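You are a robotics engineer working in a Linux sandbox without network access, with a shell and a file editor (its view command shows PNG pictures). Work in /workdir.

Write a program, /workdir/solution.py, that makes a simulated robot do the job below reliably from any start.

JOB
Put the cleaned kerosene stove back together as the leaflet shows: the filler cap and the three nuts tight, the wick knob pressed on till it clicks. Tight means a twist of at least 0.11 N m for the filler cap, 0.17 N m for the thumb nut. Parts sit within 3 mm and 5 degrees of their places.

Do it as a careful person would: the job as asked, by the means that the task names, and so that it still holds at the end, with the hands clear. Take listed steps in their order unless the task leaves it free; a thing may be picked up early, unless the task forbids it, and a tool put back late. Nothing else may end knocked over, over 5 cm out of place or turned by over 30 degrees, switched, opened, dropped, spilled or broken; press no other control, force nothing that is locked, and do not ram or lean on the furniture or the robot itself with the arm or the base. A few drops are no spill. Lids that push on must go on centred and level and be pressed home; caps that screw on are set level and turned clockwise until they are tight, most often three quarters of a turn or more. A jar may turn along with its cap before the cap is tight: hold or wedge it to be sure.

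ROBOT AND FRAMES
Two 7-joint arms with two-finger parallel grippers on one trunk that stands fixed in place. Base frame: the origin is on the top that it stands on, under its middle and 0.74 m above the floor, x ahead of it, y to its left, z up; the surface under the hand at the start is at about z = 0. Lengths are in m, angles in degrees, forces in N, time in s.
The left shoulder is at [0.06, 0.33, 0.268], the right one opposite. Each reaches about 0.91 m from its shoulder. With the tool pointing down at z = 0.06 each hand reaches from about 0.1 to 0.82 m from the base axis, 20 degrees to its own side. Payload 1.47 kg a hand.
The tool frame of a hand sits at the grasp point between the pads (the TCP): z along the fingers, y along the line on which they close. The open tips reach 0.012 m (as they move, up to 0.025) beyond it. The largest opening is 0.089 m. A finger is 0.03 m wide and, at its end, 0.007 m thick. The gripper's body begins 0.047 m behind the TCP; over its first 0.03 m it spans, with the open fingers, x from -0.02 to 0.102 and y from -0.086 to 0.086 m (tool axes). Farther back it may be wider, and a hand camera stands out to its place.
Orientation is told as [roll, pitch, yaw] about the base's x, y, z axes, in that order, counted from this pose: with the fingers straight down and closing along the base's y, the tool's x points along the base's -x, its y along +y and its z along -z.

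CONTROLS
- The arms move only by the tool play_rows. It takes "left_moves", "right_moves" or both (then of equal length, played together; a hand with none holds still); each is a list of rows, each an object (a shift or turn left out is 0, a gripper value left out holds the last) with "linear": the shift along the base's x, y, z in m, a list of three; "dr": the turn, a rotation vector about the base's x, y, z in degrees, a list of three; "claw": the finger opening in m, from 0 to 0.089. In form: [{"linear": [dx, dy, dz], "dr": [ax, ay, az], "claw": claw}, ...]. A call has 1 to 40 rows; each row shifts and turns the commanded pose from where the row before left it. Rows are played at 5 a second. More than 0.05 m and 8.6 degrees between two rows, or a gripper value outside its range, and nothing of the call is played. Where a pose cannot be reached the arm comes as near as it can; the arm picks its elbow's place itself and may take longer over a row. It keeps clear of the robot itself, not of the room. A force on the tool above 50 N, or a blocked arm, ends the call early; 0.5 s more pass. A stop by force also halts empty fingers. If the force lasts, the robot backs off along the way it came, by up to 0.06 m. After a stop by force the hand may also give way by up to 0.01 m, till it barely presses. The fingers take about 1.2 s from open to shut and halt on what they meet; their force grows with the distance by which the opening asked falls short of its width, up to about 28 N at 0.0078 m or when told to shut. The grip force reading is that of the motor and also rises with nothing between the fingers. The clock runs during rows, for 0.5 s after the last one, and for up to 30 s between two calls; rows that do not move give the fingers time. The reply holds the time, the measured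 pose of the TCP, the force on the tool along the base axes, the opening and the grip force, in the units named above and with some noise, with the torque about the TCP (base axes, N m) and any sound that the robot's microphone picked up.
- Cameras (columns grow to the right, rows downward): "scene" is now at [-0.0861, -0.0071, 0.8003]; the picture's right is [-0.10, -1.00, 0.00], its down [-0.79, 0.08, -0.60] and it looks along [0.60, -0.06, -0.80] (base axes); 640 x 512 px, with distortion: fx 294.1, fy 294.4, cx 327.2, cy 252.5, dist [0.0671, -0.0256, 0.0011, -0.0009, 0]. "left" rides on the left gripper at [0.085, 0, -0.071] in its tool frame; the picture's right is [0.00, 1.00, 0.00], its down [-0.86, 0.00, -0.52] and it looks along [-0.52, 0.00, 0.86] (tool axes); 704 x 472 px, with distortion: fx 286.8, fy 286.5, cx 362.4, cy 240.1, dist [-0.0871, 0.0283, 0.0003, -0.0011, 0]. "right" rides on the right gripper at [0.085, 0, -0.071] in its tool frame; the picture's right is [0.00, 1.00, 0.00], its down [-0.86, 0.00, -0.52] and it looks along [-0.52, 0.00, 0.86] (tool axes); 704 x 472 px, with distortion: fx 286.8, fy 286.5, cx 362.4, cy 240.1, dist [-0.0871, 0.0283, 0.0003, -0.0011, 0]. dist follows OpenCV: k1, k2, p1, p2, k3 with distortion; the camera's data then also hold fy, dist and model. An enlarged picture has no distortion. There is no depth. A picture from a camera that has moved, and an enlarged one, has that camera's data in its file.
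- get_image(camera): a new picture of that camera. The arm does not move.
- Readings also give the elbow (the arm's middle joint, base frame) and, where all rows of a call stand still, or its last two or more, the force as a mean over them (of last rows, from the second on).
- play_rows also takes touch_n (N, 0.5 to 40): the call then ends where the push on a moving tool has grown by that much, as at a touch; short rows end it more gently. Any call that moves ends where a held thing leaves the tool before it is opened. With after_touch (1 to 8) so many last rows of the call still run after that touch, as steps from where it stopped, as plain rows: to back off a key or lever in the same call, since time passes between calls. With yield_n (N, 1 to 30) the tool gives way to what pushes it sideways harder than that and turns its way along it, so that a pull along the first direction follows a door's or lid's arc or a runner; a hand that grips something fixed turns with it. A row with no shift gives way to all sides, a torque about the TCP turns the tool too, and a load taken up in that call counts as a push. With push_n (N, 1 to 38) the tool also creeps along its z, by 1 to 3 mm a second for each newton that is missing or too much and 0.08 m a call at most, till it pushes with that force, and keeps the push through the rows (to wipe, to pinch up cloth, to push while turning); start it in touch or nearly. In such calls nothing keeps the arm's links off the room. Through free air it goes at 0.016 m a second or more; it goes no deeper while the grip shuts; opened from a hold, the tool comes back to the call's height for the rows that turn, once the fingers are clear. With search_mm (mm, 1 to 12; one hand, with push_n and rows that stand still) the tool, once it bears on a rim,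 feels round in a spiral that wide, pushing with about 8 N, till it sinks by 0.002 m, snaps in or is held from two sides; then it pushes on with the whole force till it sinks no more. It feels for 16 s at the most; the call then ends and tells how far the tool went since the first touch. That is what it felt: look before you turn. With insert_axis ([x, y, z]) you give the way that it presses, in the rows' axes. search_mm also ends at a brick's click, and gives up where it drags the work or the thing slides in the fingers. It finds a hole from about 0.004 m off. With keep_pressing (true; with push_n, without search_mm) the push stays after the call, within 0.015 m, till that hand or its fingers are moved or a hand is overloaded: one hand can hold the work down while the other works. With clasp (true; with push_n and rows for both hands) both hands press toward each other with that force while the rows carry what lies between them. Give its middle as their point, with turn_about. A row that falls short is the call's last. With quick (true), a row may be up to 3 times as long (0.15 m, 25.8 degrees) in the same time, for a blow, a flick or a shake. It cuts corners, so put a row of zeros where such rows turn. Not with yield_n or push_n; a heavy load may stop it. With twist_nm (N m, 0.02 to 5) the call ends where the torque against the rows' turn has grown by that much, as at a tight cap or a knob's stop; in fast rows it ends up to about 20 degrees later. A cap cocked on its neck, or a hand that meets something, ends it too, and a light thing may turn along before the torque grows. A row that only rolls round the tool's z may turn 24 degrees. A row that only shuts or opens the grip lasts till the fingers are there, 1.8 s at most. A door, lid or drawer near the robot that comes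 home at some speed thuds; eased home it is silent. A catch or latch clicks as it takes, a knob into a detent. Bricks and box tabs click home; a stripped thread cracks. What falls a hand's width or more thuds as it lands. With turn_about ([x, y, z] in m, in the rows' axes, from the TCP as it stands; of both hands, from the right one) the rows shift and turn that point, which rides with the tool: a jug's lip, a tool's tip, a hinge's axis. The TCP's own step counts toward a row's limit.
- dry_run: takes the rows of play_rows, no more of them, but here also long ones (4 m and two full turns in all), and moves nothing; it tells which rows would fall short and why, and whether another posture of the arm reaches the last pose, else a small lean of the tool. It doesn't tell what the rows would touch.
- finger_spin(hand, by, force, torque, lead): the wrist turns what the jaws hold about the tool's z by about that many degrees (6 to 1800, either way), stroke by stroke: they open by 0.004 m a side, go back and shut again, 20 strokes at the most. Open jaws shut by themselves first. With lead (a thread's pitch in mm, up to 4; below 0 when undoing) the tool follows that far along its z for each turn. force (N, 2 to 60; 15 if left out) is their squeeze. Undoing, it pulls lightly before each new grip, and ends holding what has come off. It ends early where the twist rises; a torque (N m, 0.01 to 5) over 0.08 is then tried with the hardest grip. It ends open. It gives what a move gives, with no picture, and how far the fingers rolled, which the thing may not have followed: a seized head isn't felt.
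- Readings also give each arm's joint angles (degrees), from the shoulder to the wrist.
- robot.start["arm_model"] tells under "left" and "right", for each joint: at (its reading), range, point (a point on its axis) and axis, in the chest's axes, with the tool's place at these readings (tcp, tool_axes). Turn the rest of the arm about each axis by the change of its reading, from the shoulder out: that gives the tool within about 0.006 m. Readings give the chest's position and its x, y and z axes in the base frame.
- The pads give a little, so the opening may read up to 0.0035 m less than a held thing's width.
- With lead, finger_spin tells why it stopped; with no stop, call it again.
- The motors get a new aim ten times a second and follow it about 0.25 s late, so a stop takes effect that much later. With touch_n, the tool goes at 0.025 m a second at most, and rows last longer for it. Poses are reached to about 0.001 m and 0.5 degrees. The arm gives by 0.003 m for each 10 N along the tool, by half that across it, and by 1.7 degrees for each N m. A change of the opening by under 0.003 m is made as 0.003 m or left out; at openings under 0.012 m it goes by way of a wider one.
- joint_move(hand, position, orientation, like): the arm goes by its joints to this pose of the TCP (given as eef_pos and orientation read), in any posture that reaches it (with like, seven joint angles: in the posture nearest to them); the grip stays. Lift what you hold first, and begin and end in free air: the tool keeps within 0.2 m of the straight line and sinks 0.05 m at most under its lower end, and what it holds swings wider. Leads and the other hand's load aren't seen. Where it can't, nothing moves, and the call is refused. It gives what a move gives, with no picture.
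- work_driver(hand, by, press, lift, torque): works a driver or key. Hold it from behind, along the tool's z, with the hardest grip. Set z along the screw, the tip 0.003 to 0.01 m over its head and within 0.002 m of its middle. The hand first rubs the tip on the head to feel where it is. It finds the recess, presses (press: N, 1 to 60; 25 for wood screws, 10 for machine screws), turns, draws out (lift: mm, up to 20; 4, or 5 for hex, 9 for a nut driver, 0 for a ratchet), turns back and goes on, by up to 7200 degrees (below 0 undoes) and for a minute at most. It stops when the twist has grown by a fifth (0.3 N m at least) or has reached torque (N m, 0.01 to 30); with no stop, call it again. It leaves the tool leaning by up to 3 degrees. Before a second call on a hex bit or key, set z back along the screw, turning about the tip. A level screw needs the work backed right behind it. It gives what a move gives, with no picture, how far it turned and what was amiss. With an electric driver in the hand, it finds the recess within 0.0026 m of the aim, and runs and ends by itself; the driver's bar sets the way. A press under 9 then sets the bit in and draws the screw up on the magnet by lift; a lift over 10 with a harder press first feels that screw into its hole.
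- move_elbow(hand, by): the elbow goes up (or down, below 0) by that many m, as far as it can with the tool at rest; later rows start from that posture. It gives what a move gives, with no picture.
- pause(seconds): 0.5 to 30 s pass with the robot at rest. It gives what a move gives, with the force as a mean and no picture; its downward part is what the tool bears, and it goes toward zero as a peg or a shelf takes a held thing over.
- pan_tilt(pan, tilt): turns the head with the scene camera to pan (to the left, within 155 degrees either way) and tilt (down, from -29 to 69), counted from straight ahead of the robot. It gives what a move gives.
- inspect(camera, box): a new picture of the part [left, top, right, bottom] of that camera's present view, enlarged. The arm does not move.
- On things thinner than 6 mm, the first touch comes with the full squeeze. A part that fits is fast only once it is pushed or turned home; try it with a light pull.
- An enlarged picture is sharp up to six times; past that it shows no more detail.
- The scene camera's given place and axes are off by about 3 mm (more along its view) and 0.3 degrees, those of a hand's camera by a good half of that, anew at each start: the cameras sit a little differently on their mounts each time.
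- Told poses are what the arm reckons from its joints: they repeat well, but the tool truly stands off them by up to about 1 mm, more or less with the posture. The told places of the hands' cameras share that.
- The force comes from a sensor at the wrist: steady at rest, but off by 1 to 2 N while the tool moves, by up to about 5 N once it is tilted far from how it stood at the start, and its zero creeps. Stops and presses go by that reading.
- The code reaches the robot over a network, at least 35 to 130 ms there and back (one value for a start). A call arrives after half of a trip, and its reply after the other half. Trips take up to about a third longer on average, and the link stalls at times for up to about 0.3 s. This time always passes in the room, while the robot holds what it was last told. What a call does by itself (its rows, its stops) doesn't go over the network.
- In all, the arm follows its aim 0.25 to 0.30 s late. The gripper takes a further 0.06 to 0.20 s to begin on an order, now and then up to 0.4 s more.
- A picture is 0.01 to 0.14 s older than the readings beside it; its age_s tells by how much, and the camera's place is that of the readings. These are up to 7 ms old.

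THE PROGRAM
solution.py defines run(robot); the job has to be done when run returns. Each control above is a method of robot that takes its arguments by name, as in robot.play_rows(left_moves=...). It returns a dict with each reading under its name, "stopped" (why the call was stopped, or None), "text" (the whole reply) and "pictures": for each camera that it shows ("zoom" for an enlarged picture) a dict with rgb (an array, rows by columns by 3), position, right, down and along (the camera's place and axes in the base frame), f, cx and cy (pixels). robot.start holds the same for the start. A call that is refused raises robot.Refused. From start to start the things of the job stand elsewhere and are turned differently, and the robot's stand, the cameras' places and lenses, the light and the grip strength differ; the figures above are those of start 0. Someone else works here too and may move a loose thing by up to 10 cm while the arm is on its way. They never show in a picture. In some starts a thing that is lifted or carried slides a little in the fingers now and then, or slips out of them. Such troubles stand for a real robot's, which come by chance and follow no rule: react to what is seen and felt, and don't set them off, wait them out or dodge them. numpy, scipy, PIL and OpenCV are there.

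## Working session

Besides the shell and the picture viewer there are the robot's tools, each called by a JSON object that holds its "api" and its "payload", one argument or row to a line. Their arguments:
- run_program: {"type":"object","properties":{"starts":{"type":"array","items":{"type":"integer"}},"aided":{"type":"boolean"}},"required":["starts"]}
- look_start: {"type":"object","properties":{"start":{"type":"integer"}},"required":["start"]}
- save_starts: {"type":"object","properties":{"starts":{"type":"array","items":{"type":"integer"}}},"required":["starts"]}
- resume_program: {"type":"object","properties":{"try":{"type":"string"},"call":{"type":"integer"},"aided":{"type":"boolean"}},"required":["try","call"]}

Start 0 reads:
time_s: 0.0
left_eef_pos: [0.3681, 0.1334, 0.3647]
left_orientation: [0.0, 0.0, 0.0]
left_wrist_force: [0.0, 0.0, 0.0]
left_torque: [0.0, 0.0, 0.0]
left_gripper_width: 0.0888
left_finger_force: 0.0
left_joint angles: [60.8, -23.5, -21.9, 115.6, -8.6, 86.4, -138.9]
left_elbow: [0.042, 0.4032, 0.556]
right_eef_pos: [0.3662, -0.1384, 0.3742]
right_orientation: [0.0, -0.1, 0.0]
right_wrist_force: [0.0, 0.0, 0.0]
right_torque: [0.0, 0.0, 0.0]
right_gripper_width: 0.0888
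right_finger_force: 0.1
right_joint angles: [57.5, -23.6, -19.4, 114.4, -7.7, 88.0, -140.2]
right_elbow: [0.036, -0.4001, 0.5558]
chest position: [-0.0001, -0.0001, 0.2681]
chest axes: [[1.0, 0.0, 0.0], [0.0, 1.0, 0.0], [0.0, 0.0, 1.0]]
head pan, tilt: [-5.5, 52.9]
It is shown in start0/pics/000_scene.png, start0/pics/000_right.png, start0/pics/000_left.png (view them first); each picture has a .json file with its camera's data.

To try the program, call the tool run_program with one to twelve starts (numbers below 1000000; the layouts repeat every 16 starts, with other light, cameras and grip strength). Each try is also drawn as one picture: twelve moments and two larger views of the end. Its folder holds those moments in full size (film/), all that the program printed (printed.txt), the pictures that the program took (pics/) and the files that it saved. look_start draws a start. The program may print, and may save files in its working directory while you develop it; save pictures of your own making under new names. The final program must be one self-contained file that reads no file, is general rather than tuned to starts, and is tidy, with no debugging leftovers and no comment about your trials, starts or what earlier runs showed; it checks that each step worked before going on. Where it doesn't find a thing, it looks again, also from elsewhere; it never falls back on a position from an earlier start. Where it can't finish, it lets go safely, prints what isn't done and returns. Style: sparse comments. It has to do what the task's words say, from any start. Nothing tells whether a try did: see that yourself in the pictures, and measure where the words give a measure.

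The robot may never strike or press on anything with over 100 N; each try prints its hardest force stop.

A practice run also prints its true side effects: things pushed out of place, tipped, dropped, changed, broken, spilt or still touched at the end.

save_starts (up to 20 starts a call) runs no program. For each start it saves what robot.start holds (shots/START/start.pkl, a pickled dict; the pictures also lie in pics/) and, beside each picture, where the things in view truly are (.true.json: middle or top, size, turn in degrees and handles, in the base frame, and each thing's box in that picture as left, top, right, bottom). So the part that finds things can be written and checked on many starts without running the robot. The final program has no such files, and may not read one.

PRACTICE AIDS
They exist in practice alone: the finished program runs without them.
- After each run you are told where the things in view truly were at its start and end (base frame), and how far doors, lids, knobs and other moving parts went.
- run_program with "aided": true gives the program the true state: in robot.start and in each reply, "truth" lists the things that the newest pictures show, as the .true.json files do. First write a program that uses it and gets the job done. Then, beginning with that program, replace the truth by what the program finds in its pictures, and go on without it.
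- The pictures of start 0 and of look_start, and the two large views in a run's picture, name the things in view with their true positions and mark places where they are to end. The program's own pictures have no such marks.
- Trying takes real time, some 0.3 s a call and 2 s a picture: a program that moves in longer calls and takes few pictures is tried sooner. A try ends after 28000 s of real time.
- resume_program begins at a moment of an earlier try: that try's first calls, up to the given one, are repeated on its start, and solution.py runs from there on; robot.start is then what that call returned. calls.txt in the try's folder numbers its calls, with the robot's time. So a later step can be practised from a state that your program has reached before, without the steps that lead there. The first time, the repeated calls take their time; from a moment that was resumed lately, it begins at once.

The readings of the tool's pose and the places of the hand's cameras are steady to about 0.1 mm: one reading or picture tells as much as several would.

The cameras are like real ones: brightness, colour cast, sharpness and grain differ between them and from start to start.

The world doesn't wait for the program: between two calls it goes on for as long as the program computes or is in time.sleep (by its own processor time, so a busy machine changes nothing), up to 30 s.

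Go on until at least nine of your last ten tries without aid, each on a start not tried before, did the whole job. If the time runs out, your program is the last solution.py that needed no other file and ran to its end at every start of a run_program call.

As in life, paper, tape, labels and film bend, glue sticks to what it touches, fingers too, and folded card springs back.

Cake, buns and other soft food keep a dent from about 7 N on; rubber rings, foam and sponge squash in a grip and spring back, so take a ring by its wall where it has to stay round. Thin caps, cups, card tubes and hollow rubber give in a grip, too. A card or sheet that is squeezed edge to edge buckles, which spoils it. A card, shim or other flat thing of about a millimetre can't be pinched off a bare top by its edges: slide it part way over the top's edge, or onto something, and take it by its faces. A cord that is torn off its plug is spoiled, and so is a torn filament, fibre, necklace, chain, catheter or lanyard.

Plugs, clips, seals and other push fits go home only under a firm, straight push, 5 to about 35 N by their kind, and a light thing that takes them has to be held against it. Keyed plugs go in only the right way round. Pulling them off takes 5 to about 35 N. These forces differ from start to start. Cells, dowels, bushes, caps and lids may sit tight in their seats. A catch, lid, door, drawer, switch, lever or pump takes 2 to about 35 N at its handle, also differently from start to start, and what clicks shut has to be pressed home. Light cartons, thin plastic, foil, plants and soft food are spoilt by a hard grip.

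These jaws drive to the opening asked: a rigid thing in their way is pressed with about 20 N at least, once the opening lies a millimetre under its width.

```bash
cd /workdir; ls -laR . | head -50; cat start0/pics/*.json; nproc; free -g; python3 -c "import cv2, scipy, numpy; print(cv2.__version__, scipy.__version__, numpy.__version__)"
```

```text
.:
total 16
drwxr-xr-x  4 agent agent 4096 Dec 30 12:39 .
drwxr-xr-x 22 root  root  4096 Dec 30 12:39 ..
drwxr-xr-x  2 agent agent 4096 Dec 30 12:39 pics
drwxr-xr-x  3 agent agent 4096 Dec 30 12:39 start0

./pics:
total 8
drwxr-xr-x 2 agent agent 4096 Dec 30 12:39 .
drwxr-xr-x 4 agent agent 4096 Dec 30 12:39 ..

./start0:
total 12
drwxr-xr-x 3 agent agent 4096 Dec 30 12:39 .
drwxr-xr-x 4 agent agent 4096 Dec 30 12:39 ..
drwxr-xr-x 2 agent agent 4096 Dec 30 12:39 pics

./start0/pics:
total 1452
drwxr-xr-x 2 agent agent   4096 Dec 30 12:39 .
drwxr-xr-x 3 agent agent   4096 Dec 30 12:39 ..
-rw-r--r-- 1 agent agent    273 Jan  1  1970 000_left.json
-rw-r--r-- 1 agent agent 492408 Jan  1  1970 000_left.png
-rw-r--r-- 1 agent agent    276 Jan  1  1970 000_right.json
-rw-r--r-- 1 agent agent 488629 Jan  1  1970 000_right.png
-rw-r--r-- 1 agent agent    280 Jan  1  1970 000_scene.json
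-rw-r--r-- 1 agent agent 476636 Jan  1  1970 000_scene.png
{"position": [0.283, 0.1337, 0.4352], "right": [0.0001, 1.0, 0.0008], "down": [0.8557, -0.0004, 0.5175], "along": [0.5175, 0.0007, -0.8557], "f": 286.8, "cx": 362.4, "cy": 240.1, "fy": 286.5, "dist": [-0.0871, 0.0283, 0.0003, -0.0011, 0], "model": "radial", "age_s": 0.041}{"position": [0.2805, -0.1383, 0.4457], "right": [-0.0002, 1.0, 0.0007], "down": [0.8553, -0.0001, 0.5182], "along": [0.5182, 0.0007, -0.8553], "f": 286.8, "cx": 362.4, "cy": 240.1, "fy": 286.5, "dist": [-0.0871, 0.0283, 0.0003, -0.0011, 0], "model": "radial", "age_s": 0.033}{"position": [-0.0861, -0.0071, 0.8003], "right": [-0.0956, -0.9954, 0.0], "down": [-0.7939, 0.0762, -0.6033], "along": [0.6005, -0.0577, -0.7975], "f": 294.1, "cx": 327.2, "cy": 252.5, "fy": 294.4, "dist": [0.0671, -0.0256, 0.0011, -0.0009, 0], "model": "radial", "age_s": 0.035}2
               total        used        free      shared  buff/cache   available
Mem:               3           0           3           0           0           3
Swap:              0           0           0
4.12.0 1.16.1 2.3.5
```

View /workdir/start0/pics/000_scene.png

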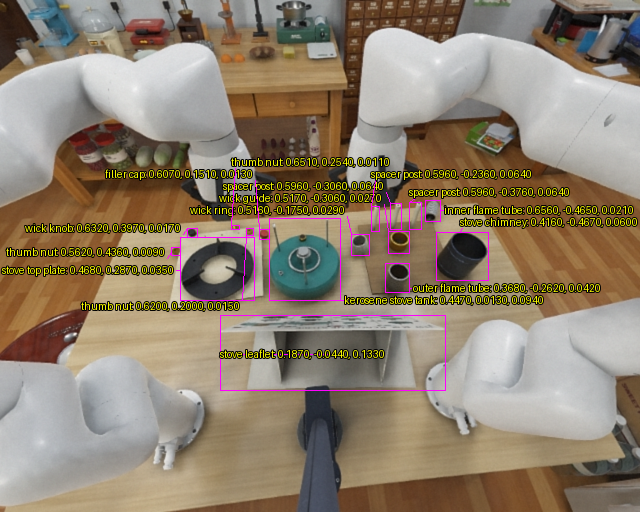

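View /workdir/start0/pics/000_right.png

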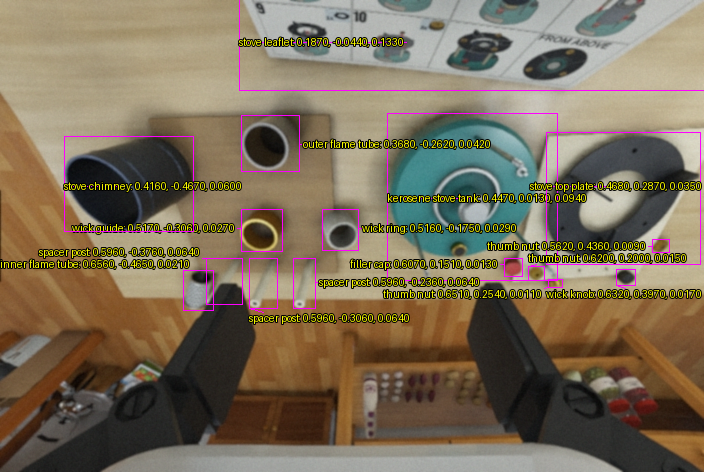

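View /workdir/start0/pics/000_left.png

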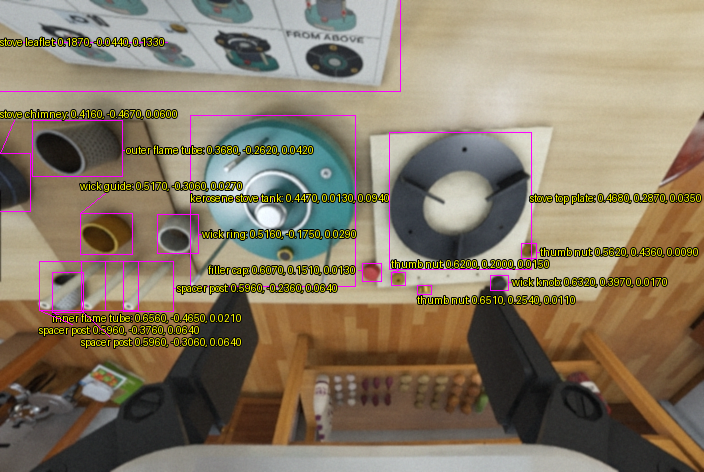

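{"api": "save_starts", "payload": {
  "starts": [0,1,2,3,4,5,6,7,8,9,10,11,12,13,14,15]
}}

```text
shots/0: start.pkl, pics/000_scene.true.json, pics/000_right.true.json, pics/000_left.true.json
shots/1: start.pkl, pics/000_scene.true.json, pics/000_right.true.json, pics/000_left.true.json
shots/2: start.pkl, pics/000_scene.true.json, pics/000_right.true.json, pics/000_left.true.json
shots/3: start.pkl, pics/000_scene.true.json, pics/000_right.true.json, pics/000_left.true.json
shots/4: start.pkl, pics/000_scene.true.json, pics/000_right.true.json, pics/000_left.true.json
shots/5: start.pkl, pics/000_scene.true.json, pics/000_right.true.json, pics/000_left.true.json
shots/6: start.pkl, pics/000_scene.true.json, pics/000_right.true.json, pics/000_left.true.json
shots/7: start.pkl, pics/000_scene.true.json, pics/000_right.true.json, pics/000_left.true.json
shots/8: start.pkl, pics/000_scene.true.json, pics/000_right.true.json, pics/000_left.true.json
shots/9: start.pkl, pics/000_scene.true.json, pics/000_right.true.json, pics/000_left.true.json
shots/10: start.pkl, pics/000_scene.true.json, pics/000_right.true.json, pics/000_left.true.json
shots/11: start.pkl, pics/000_scene.true.json, pics/000_right.true.json, pics/000_left.true.json
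shots/12: start.pkl, pics/000_scene.true.json, pics/000_right.true.json, pics/000_left.true.json
shots/13: start.pkl, pics/000_scene.true.json, pics/000_right.true.json, pics/000_left.true.json
shots/14: start.pkl, pics/000_scene.true.json, pics/000_right.true.json, pics/000_left.true.json
shots/15: start.pkl, pics/000_scene.true.json, pics/000_right.true.json, pics/000_left.true.json
```

```bash
cd /workdir; ls shots/0 shots/0/pics; cat shots/0/pics/000_scene.true.json; echo; python3 -c "
import pickle
d=pickle.load(open('shots/0/start.pkl','rb'))
for k,v in d.items():
    if k=='pictures':
        for c,p in v.items(): print(c,{a:(b if a!='rgb' else b.shape) for a,b in p.items()})
    else: print(k,':',v)
"
```

```text
shots/0:
pics
start.pkl

shots/0/pics:
000_left.json
000_left.png
000_left.true.json
000_right.json
000_right.png
000_right.true.json
000_scene.json
000_scene.png
000_scene.true.json
{"time_s": 0.0, "things": [{"name": "kerosene stove tank", "centre": [0.447, 0.013, 0.094], "size": [0.22, 0.22, 0.187], "yaw": 91.0, "tilt": 0, "foot_top_z": [0.0, 0.187], "box": [269, 218, 340, 300]}, {"name": "wick ring", "centre": [0.516, -0.175, 0.029], "size": [0.052, 0.052, 0.045], "yaw": -52.0, "tilt": 16, "foot_top_z": [-0.003, 0.06], "box": [351, 234, 369, 255]}, {"name": "wick guide", "centre": [0.517, -0.306, 0.027], "size": [0.06, 0.06, 0.038], "yaw": -169.0, "tilt": 0, "foot_top_z": [0.008, 0.046], "box": [388, 231, 409, 253]}, {"name": "inner flame tube", "centre": [0.656, -0.465, 0.021], "size": [0.046, 0.046, 0.07], "yaw": 67.0, "tilt": 87, "foot_top_z": [-0.013, 0.056], "box": [425, 200, 440, 221]}, {"name": "outer flame tube", "centre": [0.368, -0.262, 0.042], "size": [0.06, 0.06, 0.068], "yaw": -98.0, "tilt": 0, "foot_top_z": [0.008, 0.076], "box": [385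, 263, 409, 292]}, {"name": "stove chimney", "centre": [0.416, -0.467, 0.06], "size": [0.106, 0.106, 0.106], "yaw": 104.0, "tilt": 8, "foot_top_z": [-0.002, 0.121], "box": [436, 232, 488, 280]}, {"name": "stove top plate", "centre": [0.468, 0.287, 0.035], "size": [0.217, 0.22, 0.034], "yaw": 94.0, "tilt": 0, "foot_top_z": [0.018, 0.052], "box": [180, 237, 254, 300]}, {"name": "spacer post", "centre": [0.596, -0.376, 0.064], "size": [0.016, 0.016, 0.112], "yaw": 90.0, "tilt": 0, "foot_top_z": [0.008, 0.12], "box": [409, 202, 421, 229]}, {"name": "spacer post", "centre": [0.596, -0.306, 0.064], "size": [0.016, 0.016, 0.112], "yaw": 90.0, "tilt": 0, "foot_top_z": [0.008, 0.12], "box": [390, 203, 401, 229]}, {"name": "spacer post", "centre": [0.596, -0.236, 0.064], "size": [0.016, 0.016, 0.112], "yaw": 90.0, "tilt": 0, "foot_top_z": [0.008, 0.12], "box": [371, 206, 379, 231]}, {"name": "filler cap", "centre": [0.607, 0.151, 0.013], "size": [0.031, 0.031, 0.016], "yaw": 114.0, "tilt": 21, "foot_top_z": [-0.002, 0.027], "box": [259, 229, 269, 239]}, {"name": "wick knob", "centre": [0.632, 0.397, 0.017], "size": [0.026, 0.026, 0.018], "yaw": 152.0, "tilt": 0, "foot_top_z": [0.008, 0.026], "box": [187, 228, 197, 237]}, {"name": "thumb nut", "centre": [0.651, 0.254, 0.011], "size": [0.025, 0.024, 0.014], "yaw": -132.0, "tilt": 41, "foot_top_z": [-0.006, 0.027], "box": [231, 225, 239, 229]}, {"name": "thumb nut", "centre": [0.562, 0.436, 0.009], "size": [0.025, 0.024, 0.014], "yaw": 122.0, "tilt": 17, "foot_top_z": [-0.003, 0.02], "box": [171, 247, 180, 255]}, {"name": "thumb nut", "centre": [0.62, 0.2, 0.015], "size": [0.025, 0.024, 0.014], "yaw": 91.0, "tilt": 0, "foot_top_z": [0.008, 0.022], "box": [246, 228, 253, 235]}, {"name": "stove leaflet", "centre": [0.187, -0.044, 0.133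], "size": [0.42, 0.193, 0.265], "yaw": 85.0, "tilt": 0, "foot_top_z": [0.0, 0.265], "box": [220, 315, 445, 390]}]}
stopped : None
text : time_s: 0.0
left_eef_pos: [0.3681, 0.1334, 0.3647]
left_orientation: [0.0, 0.0, 0.0]
left_wrist_force: [0.0, 0.0, 0.0]
left_torque: [0.0, 0.0, 0.0]
left_gripper_width: 0.0888
left_finger_force: 0.0
left_joint angles: [60.8, -23.5, -21.9, 115.6, -8.6, 86.4, -138.9]
left_elbow: [0.042, 0.4032, 0.556]
right_eef_pos: [0.3662, -0.1384, 0.3742]
right_orientation: [0.0, -0.1, 0.0]
right_wrist_force: [0.0, 0.0, 0.0]
right_torque: [0.0, 0.0, 0.0]
right_gripper_width: 0.0888
right_finger_force: 0.1
right_joint angles: [57.5, -23.6, -19.4, 114.4, -7.7, 88.0, -140.2]
right_elbow: [0.036, -0.4001, 0.5558]
chest position: [-0.0001, -0.0001, 0.2681]
chest axes: [[1.0, 0.0, 0.0], [0.0, 1.0, 0.0], [0.0, 0.0, 1.0]]
head pan, tilt: [-5.5, 52.9]
time_s : 0.0
left_eef_pos : [0.3681, 0.1334, 0.3647]
left_orientation : [0.0, 0.0, 0.0]
left_wrist_force : [0.0, 0.0, 0.0]
left_torque : [0.0, 0.0, 0.0]
left_gripper_width : 0.0888
left_finger_force : 0.0
left_joint angles : [60.8, -23.5, -21.9, 115.6, -8.6, 86.4, -138.9]
left_elbow : [0.042, 0.4032, 0.556]
right_eef_pos : [0.3662, -0.1384, 0.3742]
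right_orientation : [0.0, -0.1, 0.0]
right_wrist_force : [0.0, 0.0, 0.0]
right_torque : [0.0, 0.0, 0.0]
right_gripper_width : 0.0888
right_finger_force : 0.1
right_joint angles : [57.5, -23.6, -19.4, 114.4, -7.7, 88.0, -140.2]
right_elbow : [0.036, -0.4001, 0.5558]
chest position : [-0.0001, -0.0001, 0.2681]
chest axes : [[1.0, 0.0, 0.0], [0.0, 1.0, 0.0], [0.0, 0.0, 1.0]]
head pan, tilt : [-5.5, 52.9]
scene {'position': array([-0.0861, -0.0071,  0.8003]), 'right': array([-0.0956, -0.9954,  0.    ]), 'down': array([-0.7939,  0.0762, -0.6033]), 'along': array([ 0.6005, -0.0577, -0.7975]), 'f': 294.1, 'cx': 327.2, 'cy': 252.5, 'fy': 294.4, 'dist': array([ 0.0671, -0.0256,  0.0011, -0.0009,  0.    ]), 'model': 'radial', 'age_s': 0.035, 'rgb': (512, 640, 3)}
right {'position': array([ 0.2805, -0.1383,  0.4457]), 'right': array([-2.e-04,  1.e+00,  7.e-04]), 'down': array([ 8.553e-01, -1.000e-04,  5.182e-01]), 'along': array([ 5.182e-01,  7.000e-04, -8.553e-01]), 'f': 286.8, 'cx': 362.4, 'cy': 240.1, 'fy': 286.5, 'dist': array([-0.0871,  0.0283,  0.0003, -0.0011,  0.    ]), 'model': 'radial', 'age_s': 0.033, 'rgb': (472, 704, 3)}
left {'position': array([0.283 , 0.1337, 0.4352]), 'right': array([1.e-04, 1.e+00, 8.e-04]), 'down': array([ 8.557e-01, -4.000e-04,  5.175e-01]), 'along': array([ 5.175e-01,  7.000e-04, -8.557e-01]), 'f': 286.8, 'cx': 362.4, 'cy': 240.1, 'fy': 286.5, 'dist': array([-0.0871,  0.0283,  0.0003, -0.0011,  0.    ]), 'model': 'radial', 'age_s': 0.041, 'rgb': (472, 704, 3)}
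arm_model : {'left': {'at': [60.84, -23.51, -21.95, 115.56, -8.6, 86.44, -138.9], 'range': [[-175.0, 175.0], [-116.0, 118.0], [-175.0, 175.0], [-3.0, 181.0], [-175.0, 175.0], [-95.0, 178.0], [-175.0, 175.0]], 'point': [[0.06, 0.33, 0.0], [0.06, 0.33, 0.0], [0.0031, 0.4321, 0.2687], [0.0419, 0.4026, 0.2881], [0.3107, 0.1835, 0.3434], [0.3107, 0.1835, 0.3434], [0.368, 0.1335, 0.2464]], 'axis': [[0.0, 0.0, -1.0], [0.8733, 0.4872, 0.0], [0.1944, -0.3484, -0.917], [0.643, 0.7512, -0.1491], [-0.7521, 0.6561, 0.0619], [0.6574, 0.7536, 0.0001], [-0.0003, 0.0001, 1.0]], 'slides': [False, False, False, False, False, False, False], 'tcp': [0.3681, 0.1335, 0.0967], 'tool_axes': [[-1.0, 0.0001, -0.0003], [0.0001, 1.0, -0.0001], [0.0003, -0.0001, -1.0]]}, 'right': {'at': [57.47, -23.63, -19.43, 114.44, -7.71, 87.96, -140.2], 'range': [[-175.0, 175.0], [-116.0, 118.0], [-175.0, 175.0], [-3.0, 181.0], [-175.0, 175.0], [-95.0, 178.0], [-175.0, 175.0]], 'point': [[0.06, -0.33, 0.0], [0.06, -0.33, 0.0], [-0.0031, -0.429, 0.2685], [0.036, -0.4001, 0.2883], [0.3075, -0.1871, 0.3531], [0.3075, -0.1871, 0.3531], [0.366, -0.1385, 0.2561]], 'axis': [[0.0, 0.0, 1.0], [-0.8431, 0.5377, 0.0], [-0.2155, -0.3379, 0.9162], [-0.6312, 0.7641, 0.1333], [0.7675, 0.6401, -0.035], [-0.6405, 0.7679, -0.0008], [0.0011, -0.0002, -1.0]], 'slides': [False, False, False, False, False, False, False], 'tcp': [0.3661, -0.1385, 0.1063], 'tool_axes': [[-1.0, -0.0005, -0.0011], [-0.0005, 1.0, -0.0002], [0.0011, -0.0002, -1.0]]}}
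```

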